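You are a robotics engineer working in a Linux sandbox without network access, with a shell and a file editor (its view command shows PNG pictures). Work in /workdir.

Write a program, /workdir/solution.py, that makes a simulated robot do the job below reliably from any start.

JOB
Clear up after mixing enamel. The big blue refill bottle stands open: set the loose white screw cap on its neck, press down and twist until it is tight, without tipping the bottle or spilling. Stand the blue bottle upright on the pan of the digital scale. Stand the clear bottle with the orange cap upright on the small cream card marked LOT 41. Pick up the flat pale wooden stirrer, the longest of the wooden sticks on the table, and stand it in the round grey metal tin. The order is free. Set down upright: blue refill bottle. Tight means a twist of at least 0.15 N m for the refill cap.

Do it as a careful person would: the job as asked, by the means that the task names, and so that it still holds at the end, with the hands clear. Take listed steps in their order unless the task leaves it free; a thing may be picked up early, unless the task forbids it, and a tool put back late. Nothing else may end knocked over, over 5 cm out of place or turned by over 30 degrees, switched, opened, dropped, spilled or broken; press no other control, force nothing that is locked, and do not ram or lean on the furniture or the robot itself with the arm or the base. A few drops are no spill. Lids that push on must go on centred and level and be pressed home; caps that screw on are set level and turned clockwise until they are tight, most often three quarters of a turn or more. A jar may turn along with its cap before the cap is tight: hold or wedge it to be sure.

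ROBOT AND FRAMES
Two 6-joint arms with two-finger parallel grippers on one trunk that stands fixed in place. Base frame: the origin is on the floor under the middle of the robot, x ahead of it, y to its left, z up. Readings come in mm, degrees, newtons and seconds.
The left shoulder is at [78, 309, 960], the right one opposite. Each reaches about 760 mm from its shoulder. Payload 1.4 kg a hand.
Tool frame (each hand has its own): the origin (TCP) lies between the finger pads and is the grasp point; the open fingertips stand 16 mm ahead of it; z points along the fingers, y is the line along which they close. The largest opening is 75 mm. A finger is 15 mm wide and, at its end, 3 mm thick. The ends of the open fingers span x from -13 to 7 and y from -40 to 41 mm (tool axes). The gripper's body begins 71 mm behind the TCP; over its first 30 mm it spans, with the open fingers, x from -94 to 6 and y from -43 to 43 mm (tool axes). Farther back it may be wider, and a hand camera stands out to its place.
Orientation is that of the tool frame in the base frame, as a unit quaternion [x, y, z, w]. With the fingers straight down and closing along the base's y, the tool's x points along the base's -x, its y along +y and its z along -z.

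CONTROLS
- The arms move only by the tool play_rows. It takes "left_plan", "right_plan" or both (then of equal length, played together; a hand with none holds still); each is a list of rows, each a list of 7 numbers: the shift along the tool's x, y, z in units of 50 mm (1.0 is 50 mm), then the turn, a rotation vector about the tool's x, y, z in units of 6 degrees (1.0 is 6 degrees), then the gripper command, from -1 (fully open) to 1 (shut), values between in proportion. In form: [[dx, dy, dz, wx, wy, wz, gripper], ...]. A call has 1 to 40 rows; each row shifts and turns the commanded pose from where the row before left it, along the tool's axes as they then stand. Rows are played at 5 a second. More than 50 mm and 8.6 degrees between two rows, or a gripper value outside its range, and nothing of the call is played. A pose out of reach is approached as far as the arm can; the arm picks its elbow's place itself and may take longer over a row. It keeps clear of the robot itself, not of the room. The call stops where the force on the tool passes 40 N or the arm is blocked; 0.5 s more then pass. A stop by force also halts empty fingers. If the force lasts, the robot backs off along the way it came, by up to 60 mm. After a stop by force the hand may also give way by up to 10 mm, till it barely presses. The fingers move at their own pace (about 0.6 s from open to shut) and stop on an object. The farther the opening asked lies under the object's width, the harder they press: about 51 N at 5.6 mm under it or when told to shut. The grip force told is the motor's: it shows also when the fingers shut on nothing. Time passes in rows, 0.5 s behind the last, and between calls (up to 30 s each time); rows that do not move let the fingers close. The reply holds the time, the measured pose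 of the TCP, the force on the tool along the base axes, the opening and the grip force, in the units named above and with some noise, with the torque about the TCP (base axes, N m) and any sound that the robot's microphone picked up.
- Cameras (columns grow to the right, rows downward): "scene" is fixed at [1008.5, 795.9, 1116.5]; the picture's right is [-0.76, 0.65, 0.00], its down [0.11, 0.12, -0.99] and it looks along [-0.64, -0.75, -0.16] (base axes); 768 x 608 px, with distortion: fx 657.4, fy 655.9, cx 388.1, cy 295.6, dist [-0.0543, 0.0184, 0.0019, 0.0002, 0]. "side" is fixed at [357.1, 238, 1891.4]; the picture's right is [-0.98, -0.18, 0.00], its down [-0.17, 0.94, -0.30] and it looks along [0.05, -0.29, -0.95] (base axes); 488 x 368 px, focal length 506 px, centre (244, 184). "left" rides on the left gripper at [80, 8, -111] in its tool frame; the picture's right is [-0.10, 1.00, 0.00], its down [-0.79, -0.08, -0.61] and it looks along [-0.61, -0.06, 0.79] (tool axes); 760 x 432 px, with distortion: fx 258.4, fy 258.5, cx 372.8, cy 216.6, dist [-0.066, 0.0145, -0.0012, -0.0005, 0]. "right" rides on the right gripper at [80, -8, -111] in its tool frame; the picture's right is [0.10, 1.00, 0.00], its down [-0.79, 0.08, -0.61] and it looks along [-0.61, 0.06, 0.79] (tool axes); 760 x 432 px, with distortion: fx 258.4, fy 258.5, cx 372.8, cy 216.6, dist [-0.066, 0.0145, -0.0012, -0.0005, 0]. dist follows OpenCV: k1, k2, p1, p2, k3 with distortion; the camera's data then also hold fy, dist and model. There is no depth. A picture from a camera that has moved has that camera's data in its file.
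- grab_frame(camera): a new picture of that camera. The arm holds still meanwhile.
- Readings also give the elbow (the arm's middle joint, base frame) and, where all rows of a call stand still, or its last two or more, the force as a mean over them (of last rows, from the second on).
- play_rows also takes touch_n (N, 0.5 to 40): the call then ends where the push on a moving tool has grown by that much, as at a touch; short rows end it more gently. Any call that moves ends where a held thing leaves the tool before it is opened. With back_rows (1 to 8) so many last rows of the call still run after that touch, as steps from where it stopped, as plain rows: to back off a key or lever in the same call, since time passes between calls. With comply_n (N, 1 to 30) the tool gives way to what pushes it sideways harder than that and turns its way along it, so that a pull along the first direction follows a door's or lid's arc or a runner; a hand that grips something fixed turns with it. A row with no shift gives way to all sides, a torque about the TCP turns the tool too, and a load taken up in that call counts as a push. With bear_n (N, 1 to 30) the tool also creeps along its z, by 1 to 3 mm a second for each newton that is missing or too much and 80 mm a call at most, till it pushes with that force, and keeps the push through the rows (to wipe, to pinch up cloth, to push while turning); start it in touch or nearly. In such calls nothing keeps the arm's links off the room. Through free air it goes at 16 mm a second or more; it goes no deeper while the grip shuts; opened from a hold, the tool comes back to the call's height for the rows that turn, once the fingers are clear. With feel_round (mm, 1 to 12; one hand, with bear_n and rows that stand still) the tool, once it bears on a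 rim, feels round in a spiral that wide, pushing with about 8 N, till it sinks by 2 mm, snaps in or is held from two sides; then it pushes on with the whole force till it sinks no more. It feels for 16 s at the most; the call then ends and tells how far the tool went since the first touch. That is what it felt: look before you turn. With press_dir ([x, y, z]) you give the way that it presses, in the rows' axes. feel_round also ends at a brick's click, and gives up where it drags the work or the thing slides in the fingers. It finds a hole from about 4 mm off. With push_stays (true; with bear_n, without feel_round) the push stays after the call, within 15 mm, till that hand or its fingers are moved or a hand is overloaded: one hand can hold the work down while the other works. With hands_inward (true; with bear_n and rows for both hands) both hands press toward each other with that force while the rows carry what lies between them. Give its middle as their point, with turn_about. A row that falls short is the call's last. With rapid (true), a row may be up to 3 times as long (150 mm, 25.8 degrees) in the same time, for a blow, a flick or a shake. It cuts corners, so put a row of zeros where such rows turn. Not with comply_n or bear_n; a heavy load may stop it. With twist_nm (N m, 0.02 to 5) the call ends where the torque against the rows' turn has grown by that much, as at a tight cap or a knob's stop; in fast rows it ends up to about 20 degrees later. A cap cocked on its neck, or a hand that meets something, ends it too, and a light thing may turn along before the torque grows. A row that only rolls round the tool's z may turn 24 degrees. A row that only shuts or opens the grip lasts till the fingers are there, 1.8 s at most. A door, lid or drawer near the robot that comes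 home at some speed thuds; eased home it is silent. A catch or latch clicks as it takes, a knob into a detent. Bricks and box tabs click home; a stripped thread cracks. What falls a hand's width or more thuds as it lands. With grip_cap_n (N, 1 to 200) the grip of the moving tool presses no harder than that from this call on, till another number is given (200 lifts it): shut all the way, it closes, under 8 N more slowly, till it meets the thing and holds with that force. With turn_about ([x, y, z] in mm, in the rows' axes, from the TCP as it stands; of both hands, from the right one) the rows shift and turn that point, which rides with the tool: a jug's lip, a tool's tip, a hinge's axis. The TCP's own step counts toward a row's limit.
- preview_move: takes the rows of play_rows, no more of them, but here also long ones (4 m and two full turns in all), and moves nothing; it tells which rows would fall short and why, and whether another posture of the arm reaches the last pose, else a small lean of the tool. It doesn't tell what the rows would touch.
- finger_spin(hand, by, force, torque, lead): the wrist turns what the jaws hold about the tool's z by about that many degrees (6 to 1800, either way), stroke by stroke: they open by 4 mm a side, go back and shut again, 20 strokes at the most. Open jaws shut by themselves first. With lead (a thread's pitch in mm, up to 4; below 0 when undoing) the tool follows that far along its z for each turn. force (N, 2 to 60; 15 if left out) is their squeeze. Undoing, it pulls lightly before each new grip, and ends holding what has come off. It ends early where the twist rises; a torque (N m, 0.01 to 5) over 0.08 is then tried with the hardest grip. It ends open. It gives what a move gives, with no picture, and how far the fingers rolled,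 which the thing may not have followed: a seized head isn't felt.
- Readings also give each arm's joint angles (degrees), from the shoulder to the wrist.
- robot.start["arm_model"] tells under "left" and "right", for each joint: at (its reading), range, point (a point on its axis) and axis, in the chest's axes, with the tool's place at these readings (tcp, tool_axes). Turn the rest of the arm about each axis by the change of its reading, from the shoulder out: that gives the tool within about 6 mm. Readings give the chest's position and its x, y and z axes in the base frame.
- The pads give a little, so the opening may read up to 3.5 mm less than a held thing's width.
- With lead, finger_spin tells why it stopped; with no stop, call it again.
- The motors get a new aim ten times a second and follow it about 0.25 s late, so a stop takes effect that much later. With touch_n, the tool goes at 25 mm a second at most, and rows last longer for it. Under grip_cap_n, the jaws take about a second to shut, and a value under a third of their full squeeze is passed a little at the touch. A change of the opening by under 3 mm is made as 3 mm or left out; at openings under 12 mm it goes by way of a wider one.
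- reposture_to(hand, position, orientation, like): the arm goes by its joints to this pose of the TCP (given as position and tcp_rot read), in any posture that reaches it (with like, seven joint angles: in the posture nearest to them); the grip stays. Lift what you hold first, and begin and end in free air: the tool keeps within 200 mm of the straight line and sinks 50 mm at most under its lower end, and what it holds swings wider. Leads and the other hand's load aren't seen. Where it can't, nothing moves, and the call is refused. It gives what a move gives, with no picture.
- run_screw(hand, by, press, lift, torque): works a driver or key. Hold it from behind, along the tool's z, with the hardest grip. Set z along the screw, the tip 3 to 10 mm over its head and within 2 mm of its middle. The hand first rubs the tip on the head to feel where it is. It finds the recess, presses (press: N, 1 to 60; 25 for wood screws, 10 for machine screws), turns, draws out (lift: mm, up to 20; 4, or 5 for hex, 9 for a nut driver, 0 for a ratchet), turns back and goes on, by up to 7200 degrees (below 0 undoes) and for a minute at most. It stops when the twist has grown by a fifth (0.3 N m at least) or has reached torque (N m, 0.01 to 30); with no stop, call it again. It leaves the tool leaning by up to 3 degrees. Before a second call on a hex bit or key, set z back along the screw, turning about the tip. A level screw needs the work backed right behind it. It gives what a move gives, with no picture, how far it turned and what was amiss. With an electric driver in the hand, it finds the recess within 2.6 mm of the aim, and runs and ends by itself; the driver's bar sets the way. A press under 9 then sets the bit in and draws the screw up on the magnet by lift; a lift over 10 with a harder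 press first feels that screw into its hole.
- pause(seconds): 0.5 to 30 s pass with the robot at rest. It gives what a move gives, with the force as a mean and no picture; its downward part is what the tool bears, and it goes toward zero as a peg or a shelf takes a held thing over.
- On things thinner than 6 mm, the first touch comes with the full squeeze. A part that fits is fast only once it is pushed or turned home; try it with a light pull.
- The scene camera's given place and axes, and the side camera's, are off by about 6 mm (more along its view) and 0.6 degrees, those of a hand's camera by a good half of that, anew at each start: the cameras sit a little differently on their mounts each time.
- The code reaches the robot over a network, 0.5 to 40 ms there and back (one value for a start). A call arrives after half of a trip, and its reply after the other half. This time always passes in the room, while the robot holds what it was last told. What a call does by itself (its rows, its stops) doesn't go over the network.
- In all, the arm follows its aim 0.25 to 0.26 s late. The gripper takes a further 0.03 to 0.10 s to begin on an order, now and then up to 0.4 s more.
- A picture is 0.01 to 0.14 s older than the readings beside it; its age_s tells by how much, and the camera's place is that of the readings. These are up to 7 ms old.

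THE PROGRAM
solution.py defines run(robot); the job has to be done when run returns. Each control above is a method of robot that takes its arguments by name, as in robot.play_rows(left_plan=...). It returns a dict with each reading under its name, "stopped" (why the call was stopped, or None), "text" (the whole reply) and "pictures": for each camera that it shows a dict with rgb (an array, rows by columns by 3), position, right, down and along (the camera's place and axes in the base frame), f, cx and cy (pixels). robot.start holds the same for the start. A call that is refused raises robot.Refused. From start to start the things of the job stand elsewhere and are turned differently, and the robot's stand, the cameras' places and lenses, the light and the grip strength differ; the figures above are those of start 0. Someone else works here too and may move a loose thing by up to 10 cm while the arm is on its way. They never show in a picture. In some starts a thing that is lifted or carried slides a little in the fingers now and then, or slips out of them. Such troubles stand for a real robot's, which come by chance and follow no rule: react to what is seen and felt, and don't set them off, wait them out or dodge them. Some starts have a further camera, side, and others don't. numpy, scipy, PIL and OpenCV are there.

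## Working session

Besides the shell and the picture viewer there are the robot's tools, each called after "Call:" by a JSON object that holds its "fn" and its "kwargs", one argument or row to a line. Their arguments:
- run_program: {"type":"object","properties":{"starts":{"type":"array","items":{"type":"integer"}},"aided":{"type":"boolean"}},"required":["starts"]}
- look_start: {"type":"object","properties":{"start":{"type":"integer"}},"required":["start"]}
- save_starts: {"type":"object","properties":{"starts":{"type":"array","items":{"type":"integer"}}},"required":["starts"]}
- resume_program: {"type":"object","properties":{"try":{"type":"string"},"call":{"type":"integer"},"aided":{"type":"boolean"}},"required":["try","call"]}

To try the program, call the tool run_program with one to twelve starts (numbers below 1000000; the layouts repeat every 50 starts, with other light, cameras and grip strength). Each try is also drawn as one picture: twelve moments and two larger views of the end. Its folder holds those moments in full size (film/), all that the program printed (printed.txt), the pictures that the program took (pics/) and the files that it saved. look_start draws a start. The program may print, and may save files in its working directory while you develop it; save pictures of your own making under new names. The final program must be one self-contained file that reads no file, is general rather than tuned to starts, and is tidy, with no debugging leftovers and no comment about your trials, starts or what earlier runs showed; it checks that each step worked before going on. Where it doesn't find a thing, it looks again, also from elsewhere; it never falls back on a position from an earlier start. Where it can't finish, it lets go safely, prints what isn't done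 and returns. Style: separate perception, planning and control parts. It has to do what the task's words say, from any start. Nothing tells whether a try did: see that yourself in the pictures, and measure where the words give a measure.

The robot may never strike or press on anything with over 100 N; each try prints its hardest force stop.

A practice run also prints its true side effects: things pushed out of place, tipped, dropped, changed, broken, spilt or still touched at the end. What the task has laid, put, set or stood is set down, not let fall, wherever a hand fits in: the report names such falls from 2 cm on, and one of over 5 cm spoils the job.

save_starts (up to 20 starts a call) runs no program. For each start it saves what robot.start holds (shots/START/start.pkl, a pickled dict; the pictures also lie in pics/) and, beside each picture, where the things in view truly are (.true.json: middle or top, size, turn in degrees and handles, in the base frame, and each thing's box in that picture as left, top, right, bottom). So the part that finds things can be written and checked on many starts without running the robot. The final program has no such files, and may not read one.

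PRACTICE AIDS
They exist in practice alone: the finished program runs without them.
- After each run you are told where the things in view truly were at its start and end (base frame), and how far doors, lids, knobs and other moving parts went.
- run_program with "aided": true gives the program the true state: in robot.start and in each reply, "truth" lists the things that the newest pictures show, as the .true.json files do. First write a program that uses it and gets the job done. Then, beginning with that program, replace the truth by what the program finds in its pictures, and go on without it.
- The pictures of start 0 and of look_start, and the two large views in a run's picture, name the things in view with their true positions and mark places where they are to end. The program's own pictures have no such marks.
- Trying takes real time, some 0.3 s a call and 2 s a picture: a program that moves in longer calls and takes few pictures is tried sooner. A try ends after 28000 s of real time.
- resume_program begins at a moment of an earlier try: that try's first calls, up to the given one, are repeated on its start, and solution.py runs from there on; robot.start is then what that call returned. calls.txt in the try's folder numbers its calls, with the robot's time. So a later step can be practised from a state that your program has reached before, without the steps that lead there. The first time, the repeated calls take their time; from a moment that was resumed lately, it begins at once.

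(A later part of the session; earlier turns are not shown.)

```bash
cd /workdir && sed -i 's/if s.startswith((.STOP.,.SOUND.,.Traceback.,.SHORT.)) or .NOT LOC. in s:/if s.startswith(("STOP","SOUND","Traceback","SHORT")):/' tools/sl.py && python3 tools/sl.py 029
```

```text
029_start10 
  close_bottle stand blue bottle f # held0.6/0@0.35 low-2 seat_cap held1.1/0@0.22 low8 held1.5/3@0.21 low9 held0.7/0@0.25 low-2 tighten_cap stroke(n18 0.05) stroke(n16 0.13 0.22 0.29 0.30 0.54) capz121.0 t0 
  put_away clear held4.5/0@0.23 low-2 
  put_away stirrer sc3.5 low-3 held16.3/0@0.23 held9.6/0@0.22 in_tin  0.34 (0.69 0.00)  
  put_away blue held0.8/0@0.29 low0 review blue review stirrer in_tin  0.18 (0.18)  review clear recover 
  END calls 530 time 617.40 cpu 58.80 MB 408
029_start11 
  close_bottle stand blue bottle f # held0.8/0@0.38 low-1 seat_cap held1.0/0@0.28 low8 held0.0/0@0.25 low8 held0.0/0@0.25 low-2 tighten_cap stroke(n18 0.06) stroke(n16 0.15 0.24 0.26 0.30 0.55) capz120.0 t1 
  put_away blue held0.5/0@0.35 low-2 
  put_away clear held2.9/0@0.31 low-1 
  put_away stirrer sc5.2 cf0.03/1.0 SHIFTED stirrer (v63) 52.76 MOVED sc5.0 low-0 lay low-1 low1 held4.6/0@0.32 in_tin  0.47 (0.74 0.93)  review blue review stirrer in_tin  0.77 (0.77)  review clear recover 
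  END calls 562 time 664.40 cpu 71.96 MB 446
029_start12 
  close_bottle stand blue bottle f # held1.1/0@0.40 low-2 seat_cap held1.0/0@0.25 low8 held0.9/0@0.23 low7 held0.2/0@0.22 low-2 tighten_cap stroke(n18 0.06) *SHORT (left hand out of reach, approached as far as the arm can: row 1 (row 1: the arm can't take that pose fr* stroke(n16 0.12 0.23 0.24 0.27 0.54) capz119.9 t1 
  put_away clear held3.7/0@0.27 low-1 
  put_away stirrer sc1.6 low-2 held7.3/0@0.36 *SHORT (right hand out of reach, approached as far as the arm can: row 7 (row 7: the arm would meet the other a* in_tin  0.38 (0.77 0.00)  
  put_away blue *SHORT (right hand out of reach, approached as far as the arm can: row 2 (row 2: the arm would meet the other a* cf0.00/0.0 UNSEEN scale (v64) held1.2/0@0.35 low-0 review blue review stirrer in_tin  0.30 (0.30)  review clear recover 
  END calls 496 time 584.20 cpu 63.52 MB 556
029_start13 
  close_bottle seat_cap held0.4/4@0.31 low10 held0.7/0@0.29 low10 held0.5/0@0.29 low10 held0.4/0@0.29 low-0 tighten_cap stroke(n18 0.05) stroke(n16 0.07 0.17 0.30 0.29 0.72) capz119.3 t1 
  put_away clear held8.7/0@0.26 low0 
  put_away stirrer sc2.1 low-2 held0.0/0@0.00 in_tin  0.56 (1.12 0.00)  
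  put_away blue cf0.20/0.7 held1.1/0@0.36 low-1 review blue review stirrer in_tin  0.51 (0.51)  review clear recover 
  END calls 472 time 563.00 cpu 60.16 MB 519
029_start15 
  close_bottle seat_cap held1.5/0@0.22 low-1 tighten_cap stroke(n18 0.05) stroke(n16 0.12 0.21 0.28 0.27 0.58) capz119.8 t2 
  put_away blue held1.4/0@0.31 low0 
  put_away clear held3.0/0@0.22 low0 
  put_away stirrer sc1.7 low-3 held3.4/0@0.32 *SHORT (right hand out of reach, approached as far as the arm can: row 4 (row 4: the arm would meet the other a* **! let_go the right arm fell short by 6.0 mm and 0.0 degrees** recover review blue review stirrer in_tin  0.51 (0.51)  review clear recover 
  END calls 424 time 532.20 cpu 49.47 MB 435
029_start16 
  close_bottle stand blue bottle f # held0.0/0@0.39 low-0 seat_cap held1.0/4@0.31 low-1 tighten_cap stroke(n18 0.00) stroke(n16 0.14 0.15 0.27 0.27 0.71) capz119.1 t1 
  put_away stirrer sc2.0 low0 held1.3/0@0.41 in_tin  0.41 (0.81 0.00)  
  put_away blue held1.1/0@0.34 low-0 
  put_away clear held4.8/0@0.23 low-1 review blue review stirrer in_tin  0.61 (0.61)  review clear recover 
  END calls 435 time 569.40 cpu 59.35 MB 445
029_start4 
  close_bottle stand blue bottle f # held1.1/0@0.32 low-1 seat_cap held1.4/2@0.35 low9 held0.0/0@0.36 low-0 tighten_cap stroke(n18 0.06) stroke(n15 0.05 0.14 0.18 0.27 0.52) capz120.2 t1 **! stick_move no arm finds room to move the stirrer** **! stick_move no arm finds room to move the stirrer** 
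  put_away blue held0.0/0@0.40 cf0.23/0.9 low1 SHIFTED blue (v51) 10.11 
  put_away clear held2.4/0@0.27 low-1 
  put_away stirrer sc3.5 low-0 held2.7/1@0.34 in_tin  0.47 (0.96 0.56)  review blue review stirrer in_tin  0.52 (0.52)  review clear recover 
  END calls 540 time 626.90 cpu 54.42 MB 414
029_start9 
  close_bottle stand blue bottle f # held0.3/0@0.40 low-1 seat_cap held0.7/0@0.25 low9 held1.4/0@0.29 low8 held0.7/0@0.24 low-1 tighten_cap stroke(n18 0.06) stroke(n15 -0.01 0.06 0.17 0.27 0.49) capz119.6 t1 
  put_away stirrer sc6.0 low3 lay low-0 low3 held3.5/0@0.35 in_tin  0.80 (0.80 0.82)  
  put_away clear cf0.05/1.0 SHIFTED card (v61) 92.52 held4.8/0@0.33 low-0 
  put_away blue cf0.23/1.0 held0.7/0@0.39 low0 review blue review stirrer in_tin  0.67 (0.67)  review clear recover 
  END calls 605 time 685.40 cpu 60.52 MB 410
```

```bash
cd /workdir && wc -l src/*.py && cat build.sh && cat src/00_head.py src/10_geometry.py src/20_views.py
```

```text
    4 src/00_head.py
  237 src/10_geometry.py
  300 src/20_views.py
  286 src/30_things.py
  133 src/35_bench.py
  341 src/40_planning.py
  188 src/50_control.py
  163 src/60_scout.py
  302 src/70_job.py
 1954 total
#!/bin/bash
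# build.sh [extra files...]  -> solution.py
cd /workdir; python3 - "$@" <<'P'
import glob,sys
parts=[open(f).read().strip('\n') for f in sorted(glob.glob('src/*.py'))+sys.argv[1:]]
open('solution.py','w').write('\n\n\n'.join(parts)+'\n')
P
python3 -c "import ast;ast.parse(open('/workdir/solution.py').read())"
"""Clear up after mixing enamel: cap the refill bottle and put it, the hardener and the stirrer away.

The file has four parts: geometry, perception, planning and control.
"""
import copy
import re
from collections import namedtuple
from contextlib import contextmanager, suppress
from functools import cached_property
from itertools import cycle, permutations, product

import cv2
import numpy as np
from numpy import degrees, radians
from numpy.linalg import norm
from scipy import ndimage
from scipy.optimize import least_squares
from scipy.spatial import cKDTree
from scipy.spatial.distance import cdist
from scipy.spatial.transform import Rotation

SIDES = ("left", "right")
UP = np.array([0.0, 0.0, 1.0])
FULL_OPENING = 75.0
TABLE_GUESS = 760.0
LINK_BALLS = 11


class Setback(Exception):
    """A step did not work out and has to be tried again or given up."""


class Shortfall(Setback):
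    """An arm stayed short of a pose that it was told to take."""


# ======================================================================================
# Geometry and kinematics (mm and radians; a pose is a 4 x 4 matrix in the base frame)
# ======================================================================================

def turn(axis, angle):
    """Rotation matrices about the x (0), y (1) or z (2) axis, for any shape of angle."""
    angle = np.asarray(angle, float)
    i, j = (axis + 1) % 3, (axis + 2) % 3
    rot = np.zeros(angle.shape + (3, 3))
    rot[..., axis, axis] = 1.0
    rot[..., i, i] = rot[..., j, j] = np.cos(angle)
    rot[..., j, i] = np.sin(angle)
    rot[..., i, j] = -rot[..., j, i]
    return rot


def pose(rot, point):
    point = np.asarray(point, float)
    out = np.zeros(np.broadcast_shapes(rot.shape[:-2], point.shape[:-1]) + (4, 4))
    out[..., :3, :3], out[..., :3, 3], out[..., 3, 3] = rot, point, 1.0
    return out


def shift(x=0.0, y=0.0, z=0.0):
    return pose(np.eye(3), [x, y, z])


def inverse(frame):
    rot = np.swapaxes(frame[..., :3, :3], -1, -2)
    return pose(rot, -(rot @ frame[..., :3, 3:])[..., 0])


def place(frame, points):
    """Points given in a frame, in the frame's parent."""
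    return np.asarray(points, float) @ np.swapaxes(frame[..., :3, :3], -1, -2) + (
        frame[..., None, :3, 3] if frame.ndim > 2 else frame[:3, 3])


def nudge(six):
    """The pose of a shift (first three numbers) and a rotation vector (last three)."""
    six = np.asarray(six, float)
    return pose(Rotation.from_rotvec(six[..., 3:]).as_matrix(), six[..., :3])


def gap(start, end):
    """Shift and rotation vector that lead from one pose to another, in the first one's axes."""
    step = inverse(start) @ end
    return np.concatenate([step[..., :3, 3], Rotation.from_matrix(step[..., :3, :3]).as_rotvec()], -1)


def straight(start, end, count):
    """Poses along the straight way between two poses, both included."""
    return start @ nudge(np.linspace(0, 1, count + 1)[:, None] * gap(start, end))


def aim(point, azimuth, tilt):
    """Tool pose with level closing axis and fingers tilted from straight down toward azimuth."""
    return pose(turn(2, azimuth) @ turn(1, np.pi - np.asarray(tilt)), point)


def heading(angle):
    return np.stack([np.cos(angle), np.sin(angle)], -1)


def bearing(vector):
    return np.arctan2(vector[..., 1], vector[..., 0])


def wrapped(angle):
    return (angle + np.pi) % (2 * np.pi) - np.pi


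def unit(vector):
    return vector / norm(vector, axis=-1, keepdims=True)


def at_height(xy, z):
    xy = np.asarray(xy, float)
    return np.concatenate([xy, np.broadcast_to(z, xy.shape[:-1])[..., None]], -1)


def combinations(*axes):
    return [grid.ravel() for grid in np.meshgrid(*axes, indexing="ij")]


class Arm:
    """Closed-form kinematics over azimuth, shoulder, elbow, wrist pitch, wrist yaw and roll."""

    JOINTS = [0, 1, 3, 4, 5, 6]

    def __init__(self, model, chest):
        points = np.array(model["point"])[self.JOINTS] + chest
        axes = np.array(model["axis"])[self.JOINTS]
        tool = pose(Rotation.from_matrix(np.array(model["tool_axes"]).T).as_matrix(),
                    np.array(model["tcp"]) + chest)
        wrist = points[5] + axes[5] * ((points[4] - points[5]) @ axes[5])
        outward = np.cross(axes[1], UP)
        self.base = at_height(points[0, :2], points[1, 2])
        self.stand = shift(*self.base)
        self.wrist_in_tool = place(inverse(tool), wrist)
        chain = (np.array([*points[1:4], wrist]) - self.base) @ np.array([outward, UP]).T
        self.shoulder_out = chain[0, 0]
        links = np.diff(chain, axis=0)
        self.lengths = norm(links, axis=1)
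        upper, fore = np.arctan2(links[:2, 0], links[:2, 1])
        azimuth = bearing(outward)
        pitch, yaw, roll = self._wrist_angles(azimuth, tool[:3, :3])
        angles = np.array([azimuth, upper, fore - upper, pitch - fore, yaw, roll])
        yaw_axis = (turn(2, azimuth) @ turn(1, pitch))[:, 0]
        self.signs = np.sign([axes[0, 2], 1, 1, 1, axes[4] @ yaw_axis, axes[5] @ tool[:3, 2]])
        self.zero = angles - self.signs * radians(model["at"])[self.JOINTS]
        ends = self.zero[:, None] + self.signs[:, None] * radians(model["range"])[self.JOINTS]
        self.low, self.high = ends.min(1), ends.max(1)

    def angles(self, readings):
        return self.zero + self.signs * radians(readings)[self.JOINTS]

    @staticmethod
    def _wrist_angles(azimuth, rot):
        local = turn(2, -azimuth) @ rot
        pitch = np.arctan2(local[..., 0, 2], local[..., 2, 2]) % (2 * np.pi)
        yaw = -np.arcsin(np.clip(local[..., 1, 2], -1, 1))
        rest = turn(1, -pitch) @ local
        return pitch, yaw, np.arctan2(-rest[..., 0, 1], rest[..., 0, 0])

    def links(self, angles):
        """Shoulder, elbow, wrist-pitch joint and wrist; the wrist link's axes; the tool's pose."""
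        slopes = np.cumsum(angles[..., 1:4], -1)
        zero = np.zeros_like(slopes[..., :1])
        out = self.shoulder_out + np.cumsum(np.concatenate([zero, self.lengths * np.sin(slopes)], -1), -1)
        rise = np.cumsum(np.concatenate([zero, self.lengths * np.cos(slopes)], -1), -1)
        joints = place(self.stand, at_height(out[..., None] * heading(angles[..., :1]), rise))
        link = self.stand[:3, :3] @ turn(2, angles[..., 0]) @ turn(1, slopes[..., 2])
        rot = link @ turn(0, angles[..., 4]) @ turn(2, angles[..., 5])
        return joints, link, pose(rot, joints[..., 3, :] - rot @ self.wrist_in_tool)

    def forward(self, angles):
        return self.links(np.asarray(angles))[2]

    def backward(self, tool):
        """Elbow-up angles for tool poses; out of reach, the elbow comes out below zero."""
        tool = inverse(self.stand) @ tool
        wrist = tool[..., :3, 3] + tool[..., :3, :3] @ self.wrist_in_tool
        azimuth = bearing(wrist)
        pitch, yaw, roll = self._wrist_angles(azimuth, tool[..., :3, :3])
        upper, fore, last = self.lengths
        out = norm(wrist[..., :2], axis=-1) - self.shoulder_out - last * np.sin(pitch)
        rise = wrist[..., 2] - last * np.cos(pitch)
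        cosine = (out ** 2 + rise ** 2 - upper ** 2 - fore ** 2) / (2 * upper * fore)
        elbow = np.arccos(np.clip(cosine, -1, 1)) - np.maximum(cosine - 1, 0)
        shoulder = np.arctan2(out, rise) - np.arctan2(fore * np.sin(elbow), upper + fore * np.cos(elbow))
        return np.stack([azimuth, shoulder, elbow, pitch - shoulder - elbow, yaw, roll], -1)

    def levers(self, angles):
        """The lever (mm) with which the hand's weight turns each joint."""
        joints, link, tool = self.links(angles)
        weight = tool[..., :3, 3] + tool[..., :3, :3] @ np.array([-38.0, 0, -130])
        axes = np.stack([link[..., 1]] * 4 + [link[..., 0], tool[..., :3, 2]], -2)
        levers = (axes * np.cross(weight[..., None, :] - joints[..., [0, 0, 1, 2, 3, 3], :], -UP)).sum(-1)
        return levers * [0, 1, 1, 1, 1, 1]

    def leeway(self, angles):
        """How far (degrees) the worst joint is from its end or the elbow from being stretched."""
        room = np.minimum(angles - self.low, self.high - angles).min(-1)
        return degrees(np.minimum(room, (angles[..., 2] - radians(14)) / 2))


def gripper_hulls(opening):
    """Corner points, in the tool frame, of the convex parts that the hand's camera sees."""
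    half = opening / 2
    fingers = [[(x, sign * (half + y), z) for z, xs, ys in (
        (17, (-8, 8), (0, 3)), (-46, (-70, 9), (0, 25)), (-70, (-96, 10), (0, 25)))
        for x in xs for y in ys] for sign in (-1, 1)]
    rail = [(x, y, z) for x in (-96, 10) for y in (-46, 46) for z in (-60, -100)]
    return [np.array(part, float) for part in (*fingers, rail)]


def gripper_balls(opening):
    """Balls (x, y, z, radius) in the tool frame that cover the fingers, body and camera."""
    rows = ((12, 2, 4, (-3, 3)), (-2, 4, 6, (-10, 1)), (-18, 7, 8, (-25, -12, 0)),
            (-34, 10, 11, (-42, -22, -2)), (-48, 12, 13, (-64, -44, -24, -4)),
            (-62, 13, 14, (-84, -58, -31, -4)))
    balls = [(x, sign * (opening / 2 + y), z, radius)
             for z, y, radius, xs in rows for x in xs for sign in (-1, 1)]
    balls += [(x, y, -74, 17) for x in (-80, -56, -31, -6) for y in (-32, 0, 32)]
    balls += [(-44, 0, z, 36) for z in (-105, -135, -170)] + [(-78, 0, -100, 18)]
    balls += [(x, 0, -124, 10) for x in (0, 20, 40, 60)] + [(85, y, -121, 17) for y in (-9, 9)]
    return np.array(balls, float)


def arm_balls(arm, angles, tool_balls):
    """Centres and radii of the balls that cover a whole arm with the given balls at its tool."""
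    joints, link, tool = arm.links(angles)
    parts = np.array([0.15, 0.4, 0.65, 0.9])[:, None]
    upper, fore = (joints[..., k, None, :] * (1 - parts) + joints[..., k + 1, None, :] * parts for k in (0, 1))
    motor = joints[..., 3, :] + link @ np.array([-65.0, 0, -5])
    centres = np.concatenate([place(tool, tool_balls[:, :3]), motor[..., None, :],
                              joints[..., 1:3, :], fore, upper], -2)
    return centres, np.concatenate([tool_balls[:, 3], [46, 52, 48], np.full(8, 42)])


def padded(radii):
    """The radii of an arm's balls, with the further room that the robot keeps between its arms."""
    extra = np.concatenate([[5, 50, 10], np.linspace(40, 10, 4), np.linspace(20, 35, 4)])
    return radii + np.pad(extra, (len(radii) - LINK_BALLS, 0))
# ======================================================================================
# Perception: pictures, and the true poses of the cameras that took them
# ======================================================================================

class Grid:
    """A level raster of square cells; rows run along the base's x, columns along its y."""

    def __init__(self, low, high, cell):
        self.low, self.cell = np.asarray(low, float), cell
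        self.shape = tuple(np.ceil((np.asarray(high) - self.low) / cell).astype(int))

    def points(self):
        return self.xy(np.stack(np.indices(self.shape), -1))

    def xy(self, index):
        return self.low + np.asarray(index) * self.cell

    def filled(self, corners):
        """Ones on the cells within the convex hull of these points."""
        cells = np.rint((corners[:, 1::-1] - self.low[::-1]) / self.cell * 16).astype(np.int32)
        return cv2.fillConvexPoly(np.zeros(self.shape, np.float32), cv2.convexHull(cells), 1.0, shift=4)

    def index(self, xy):
        cells = np.rint((np.asarray(xy)[..., :2] - self.low) / self.cell).astype(int)
        return np.clip(cells[..., 0], 0, self.shape[0] - 1), np.clip(cells[..., 1], 0, self.shape[1] - 1)


class View:
    """One picture with its camera; `pose` starts as told and is corrected later."""

    def __init__(self, picture, side=None, angles=None):
        self.rgb = np.ascontiguousarray(picture["rgb"])
        axes = np.array([picture["right"], picture["down"], picture["along"]]).T
        self.told = pose(Rotation.from_matrix(axes).as_matrix(), picture["position"])
        self.pose = self.told
        self.focal = np.array([picture["f"], picture.get("fy", picture["f"])])
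        self.centre = np.array([picture["cx"], picture["cy"]])
        self.dist = np.array(picture.get("dist", np.zeros(5)), float)
        self.side, self.angles = side, angles
        self.open = np.full(self.rgb.shape[:2], 255, np.uint8)

    def tinted(self, tint):
        """The smoothed picture as a function of its three colours."""
        return tint(*cv2.split(cv2.GaussianBlur(self.rgb.astype(np.float32), (0, 0), 0.7))).astype(np.float32)

    @cached_property
    def log_colours(self):
        return self.tinted(lambda *colours: np.log(np.dstack(colours) + 40))

    @property
    def eye(self):
        return self.pose[:3, 3]

    def project(self, points):
        local = place(inverse(self.pose), points)
        xy = local[..., :2] / np.maximum(local[..., 2:], 1e-3)
        x, y = xy[..., 0], xy[..., 1]
        k1, k2, p1, p2, k3 = self.dist
        r2 = np.minimum(x * x + y * y, 4.0)
        skew = np.stack([2 * p1 * x * y + p2 * (r2 + 2 * x * x), p1 * (r2 + 2 * y * y) + 2 * p2 * x * y], -1)
        skew[r2 >= 4.0] = 0
        pixels = (xy * (1 + r2 * (k1 + r2 * (k2 + r2 * k3)))[..., None] + skew) * self.focal + self.centre
        return np.clip(pixels, -3000, 3000).astype(np.float32)

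    def on_level(self, pixels, z):
        """Where the rays through these pixels meet the level z."""
        matrix = np.array([[self.focal[0], 0, self.centre[0]], [0, self.focal[1], self.centre[1]], [0, 0, 1]])
        flat = cv2.undistortPointsIter(np.asarray(pixels, float).reshape(-1, 1, 2), matrix, self.dist,
                                       None, None, (cv2.TERM_CRITERIA_COUNT, 20, 0))[:, 0]
        rays = at_height(flat, 1.0) @ self.pose[:3, :3].T
        return self.eye + rays * ((z - self.eye[2]) / np.minimum(rays[:, 2], -1e-3))[:, None]

    def sample(self, points, image=None):
        """Colours at these points of the room, and which of the points the picture shows."""
        pixels = self.project(points)
        flat = pixels.reshape(-1, 2)
        padded = np.resize(flat, (-(-len(flat) // 1024), 1024, 2))
        image = self.rgb if image is None else image
        values = cv2.remap(image, padded, None, cv2.INTER_LINEAR, borderMode=cv2.BORDER_REPLICATE)
        shown = cv2.remap(self.open, padded, None, cv2.INTER_NEAREST).ravel()[:len(flat)] > 0
        values = values.reshape(-1, *image.shape[2:])[:len(flat)]
        return values.reshape(pixels.shape[:-1] + image.shape[2:]), shown.reshape(pixels.shape[:-1])

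    def cover(self, corners, margin):
        """Mark a convex body as being in the way."""
        corners = corners[place(inverse(self.pose), corners)[:, 2] > 10]
        if len(corners) > 2:
            outline = cv2.convexHull(np.rint(self.project(corners)).astype(np.int32))
            cv2.fillConvexPoly(self.open, outline, 0)
            cv2.polylines(self.open, [outline], True, 0, 2 * margin)

    def cover_balls(self, centres, radii):
        rim = heading(np.linspace(0, 2 * np.pi, 10, endpoint=False))
        for centre, radius in zip(centres, radii):
            ray = unit(centre - self.eye)
            if ray @ self.pose[:3, 2] > 0.25:
                across = unit(np.cross(ray, self.pose[:3, 0]))
                self.cover(centre + radius * rim @ np.array([across, np.cross(ray, across)]), 1)


class Specks:
    """The specks of the table top that a view shows, taken from a rectified copy of it."""

    CELL = 1.2

    def __init__(self, view, table):
        reach = min(2.0 * (view.eye[2] - table), 750.0) if view.side else np.inf
        low = np.maximum(view.eye[:2] - reach, [-100, -850])
        grid = Grid(low, np.minimum(view.eye[:2] + reach, [950, 850]), self.CELL)
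        points = at_height(grid.points(), table)
        grey, shown = view.sample(points, cv2.cvtColor(view.rgb, cv2.COLOR_RGB2GRAY))
        shown &= norm(points[..., :2] - view.eye[:2], axis=-1) < reach
        shown = cv2.erode(shown.astype(np.uint8), np.ones((7, 7), np.uint8))
        column, row, width, height = cv2.boundingRect(shown)
        self.xy, self.looks = np.zeros((0, 2)), np.zeros((0, 128), np.float32)
        if min(width, height) > 20:
            window = np.s_[row:row + height, column:column + width]
            grey = np.ascontiguousarray(grey[window])
            sift = cv2.SIFT_create(2500, contrastThreshold=0.01)
            spots = {spot.pt: spot for spot in sift.detect(grey, np.ascontiguousarray(shown[window]))}
            for spot in spots.values():
                spot.angle = 0
            if spots:
                spots, self.looks = sift.compute(grey, list(spots.values()))
                self.xy = grid.xy(np.array([spot.pt[::-1] for spot in spots]) + [row, column])
        self.rays = unit(place(inverse(view.pose), at_height(self.xy, table)))

    def shared_with(self, other):
        """Indices of the specks that both show and that lie on one plane."""
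        none = np.zeros(0, int), np.zeros(0, int)
        if min(len(self.xy), len(other.xy)) < 20:
            return none
        found = [best for best, second in cv2.BFMatcher().knnMatch(self.looks, other.looks, k=2)
                 if best.distance < 0.8 * second.distance]
        mine, theirs = np.array([(m.queryIdx, m.trainIdx) for m in found], int).reshape(-1, 2).T
        near = norm(self.xy[mine] - other.xy[theirs], axis=1) < 130
        if near.sum() < 25:
            return none
        mine, theirs = mine[near], theirs[near]
        _, agree = cv2.findHomography(self.xy[mine], other.xy[theirs], cv2.RANSAC, 1.5)
        if agree is None or agree.sum() < 25:
            return none
        return mine[agree.ravel() > 0], theirs[agree.ravel() > 0]


def meet_level(cameras, rays, z):
    rays = (cameras[..., :3, :3] @ rays[..., None])[..., 0]
    return cameras[..., :3, 3] + rays * ((z - cameras[..., 2, 3]) / rays[..., 2])[..., None]


def ray_error(cameras, points, rays):
    """By how much (radians) rays of these cameras miss their points."""
    local = ((points - cameras[..., :3, 3])[..., None, :] @ cameras[..., :3, :3])[..., 0, :]
    return unit(local) - rays


def spread(millimetres, angle):
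    return np.array([millimetres] * 3 + [radians(angle)] * 3)


def finger_outline():
    """Points on the open fingers' outline as the hand's camera sees it, with outward normals."""
    z = np.arange(8.0, -45, -2)
    outer = np.interp(-z, [-7.7, 0.3, 10.3, 15.3, 20.3, 45.3], [2.4, 3.76, 5.5, 6.64, 8.48, 18.95])
    inner = np.interp(-z, [-7.7, 5.3, 30.3], [-0.8, -0.76, 0.1])
    edges = [(8.4, y, h, 0, 1, 0) for y, h in zip(outer, z)] + [(8.4, 1.2, 10.75, 0, 0, 1.3)] * 6
    edges += [(-13.7 + 0.8 * h, y, h, 0, -1, 0) for y, h in zip(inner, z) if h > -27]
    edges = np.array(edges) + [0, FULL_OPENING / 2, 0, 0, 0, 0]
    edges = np.vstack([edges, edges * [1, -1, 1, 1, -1, 1]])
    return edges[:, :3], edges[:, 3:]


def tcp_in_camera(views, mount):
    """Where a hand's TCP lies in its camera's frame, from the open fingers' dark outline."""
    steady = np.median([cv2.cvtColor(view.rgb, cv2.COLOR_RGB2GRAY) for view in views], 0)
    steady = np.log(steady + 10).astype(np.float32)
    points, normals = finger_outline()
    camera = copy.copy(views[0])
    camera.pose, best = mount, np.zeros(3)
    for step, count, width in ((1.5, 9, 1.5), (0.6, 4, 0.8), (0.2, 4, 0.6)):
        shifts = best + np.transpose(combinations(*[np.arange(-count, count + 1) * step] * 3))
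        outside, inside = (camera.sample(points + way * normals + shifts[:, None], steady)[0]
                           for way in (width, -width))
        best = shifts[np.clip(outside - inside, -1, 1).mean(1).argmax()]
    return place(inverse(mount), best)


class Calibration:
    """What the readings miss: joint offsets, camera mounts and the table's exact height.

    The speckled table top is the reference. A survey fixes the unknowns and maps the specks;
    each later picture of a hand is located on that map and refreshes its joint offsets.
    """

    OFFSET_SPREAD = radians([0.4, 0.6, 0.3, 2.5, 2.5, 2.5])
    BASE_SPREAD = np.array([7.0, 7.0, 4.0, *radians([0.4, 1.5, 0.01])])
    USUAL_LEVERS = np.array([0, 400, 280, 0, 0, 0])
    GIVE = radians([0, 0.0008, 0.001, 0.003, 0.002, 0.002])
    SLACK = radians([0, 0, 0, 0.15, 0.2, 0.15])

    def __init__(self, arms, start_views):
        self.arms, self.table = arms, TABLE_GUESS
        self.offsets = {side: np.zeros(6) for side in SIDES}
        self.told_mounts = {view.side: inverse(arms[view.side].forward(view.angles)) @ view.told
                            for view in start_views if view.side}
        self.mounts = dict(self.told_mounts)
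        self.general_offsets = dict(self.offsets)
        self.map_points = self.map_looks = None

    def camera(self, side, angles, offsets=None):
        return self.arms[side].forward(angles + self.error(side, angles, offsets)) @ self.mounts[side]

    def error(self, side, angles, offsets=None):
        """What has to be added to the angles as read: the offsets and the sag under the hand's weight."""
        levers = self.arms[side].levers(angles)
        sag = self.GIVE * (levers - self.USUAL_LEVERS) + self.SLACK * np.tanh(levers / 8)
        return sag + (self.offsets[side] if offsets is None else offsets)

    def fit(self, views):
        """Adjust all unknowns so that the views agree on where the specks lie."""
        specks = [Specks(view, self.table) for view in views]
        ties, mapped = [], [set() for _ in views]
        for a, first in enumerate(specks):
            for b, second in enumerate(specks[:a]):
                mine, theirs = first.shared_with(second)
                mapped[a].update(mine)
                mapped[b].update(theirs)
                for k in np.random.default_rng(0).permutation(len(mine))[:36]:
                    ties.append((a, b, *first.rays[mine[k]], *second.rays[theirs[k]]))
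        if any(sum(len(m) > 40 for m, v in zip(mapped, views) if v.side == side) < 3 for side in SIDES):
            raise Setback("the hand cameras show too little of the table to calibrate the arms")
        ties = np.array(ties)
        first, second = ties[:, 0].astype(int), ties[:, 1].astype(int)
        scale = np.concatenate([[3.0], np.tile(np.r_[self.OFFSET_SPREAD, spread(3.5, 0.35), self.BASE_SPREAD], 2)]
                               + [spread(0.6, 0.15) if view.side else spread(6, 0.6) for view in views])
        told = np.array([view.told for view in views])
        owned = {side: [k for k, view in enumerate(views) if view.side == side] for side in SIDES}
        angles = {side: np.array([views[k].angles for k in owned[side]]) for side in SIDES}
        tcps = {side: tcp_in_camera([views[k] for k in owned[side]], self.told_mounts[side]) for side in SIDES}

        def unpack(x):
            x = x * scale
            cameras = told.copy()
            for side, own in zip(SIDES, x[1:37].reshape(2, 18)):
                self.offsets[side], self.mounts[side] = own[:6], self.told_mounts[side] @ nudge(own[6:12])
                self.arms[side].stand = shift(*self.arms[side].base) @ nudge(own[12:])
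                cameras[owned[side]] = self.camera(side, angles[side])
            return TABLE_GUESS + x[0], cameras @ nudge(x[37:].reshape(-1, 6))

        def residuals(x):
            table, cameras = unpack(x)
            one, two = cameras[first], cameras[second]
            points = (meet_level(one, ties[:, 2:5], table) + meet_level(two, ties[:, 5:8], table)) / 2
            errors = ray_error(one, points, ties[:, 2:5])[:, :2], ray_error(two, points, ties[:, 5:8])[:, :2]
            fingers = [place(self.mounts[side], tcps[side]) / 0.4 for side in SIDES]
            return np.concatenate([errors[0].ravel() / 0.002, errors[1].ravel() / 0.002, *fingers, x])

        x = np.zeros(len(scale))
        for softness in (30.0, 10.0, 3.0, 1.0, 0.5, 0.5, 0.5):
            errors = residuals(x)
            slopes = np.array([(residuals(x + 1e-4 * step) - errors) / 1e-4 for step in np.eye(len(x))])
            weights = 1 / (1 + (errors / softness) ** 2)
            weights[-len(x) - 6:] = 1
            x -= np.linalg.solve((slopes * weights) @ slopes.T, slopes @ (weights * errors))
        self.table, cameras = unpack(x)
        self.general_offsets = dict(self.offsets)
        for view, camera in zip(views, cameras):
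            view.pose = camera
        kept = [(k, sorted(mapped[k])) for side in SIDES for k in owned[side] if mapped[k]]
        self.map_points = np.concatenate([meet_level(cameras[k], specks[k].rays[own], self.table) for k, own in kept])
        self.map_looks = np.concatenate([specks[k].looks[own] for k, own in kept])

    def locate(self, view):
        """Correct a hand's view, and that arm's joint offsets, by the specks that it shows."""
        side, general = view.side, self.general_offsets[view.side]
        view.pose = self.camera(side, view.angles, general)
        specks = Specks(view, self.table)
        mine, theirs = [], []
        for k, near in enumerate(cKDTree(self.map_points[:, :2]).query_ball_point(specks.xy, 14)):
            if near:
                unlike = norm(self.map_looks[near] - specks.looks[k], axis=1)
                if unlike.min() < 210:
                    mine.append(k)
                    theirs.append(near[unlike.argmin()])
        points, rays, scale = self.map_points[theirs], specks.rays[mine], radians(0.4)

        def residuals(x):
            errors = ray_error(self.camera(side, view.angles, general + x * scale), points, rays)
            return np.concatenate([errors[:, :2].ravel() / 0.002, x])

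        found = False
        if len(mine) >= 20:
            x = np.zeros(6)
            for softness in (5.0, 1.0):
                fit = least_squares(residuals, x, loss="cauchy", f_scale=softness)
                x = fit.x
            found = (norm(fit.fun[:-6].reshape(-1, 2), axis=1) < 2).sum() >= 15
        self.offsets[side] = general + x * scale if found else general
        view.pose = self.camera(side, view.angles)
        return found
```

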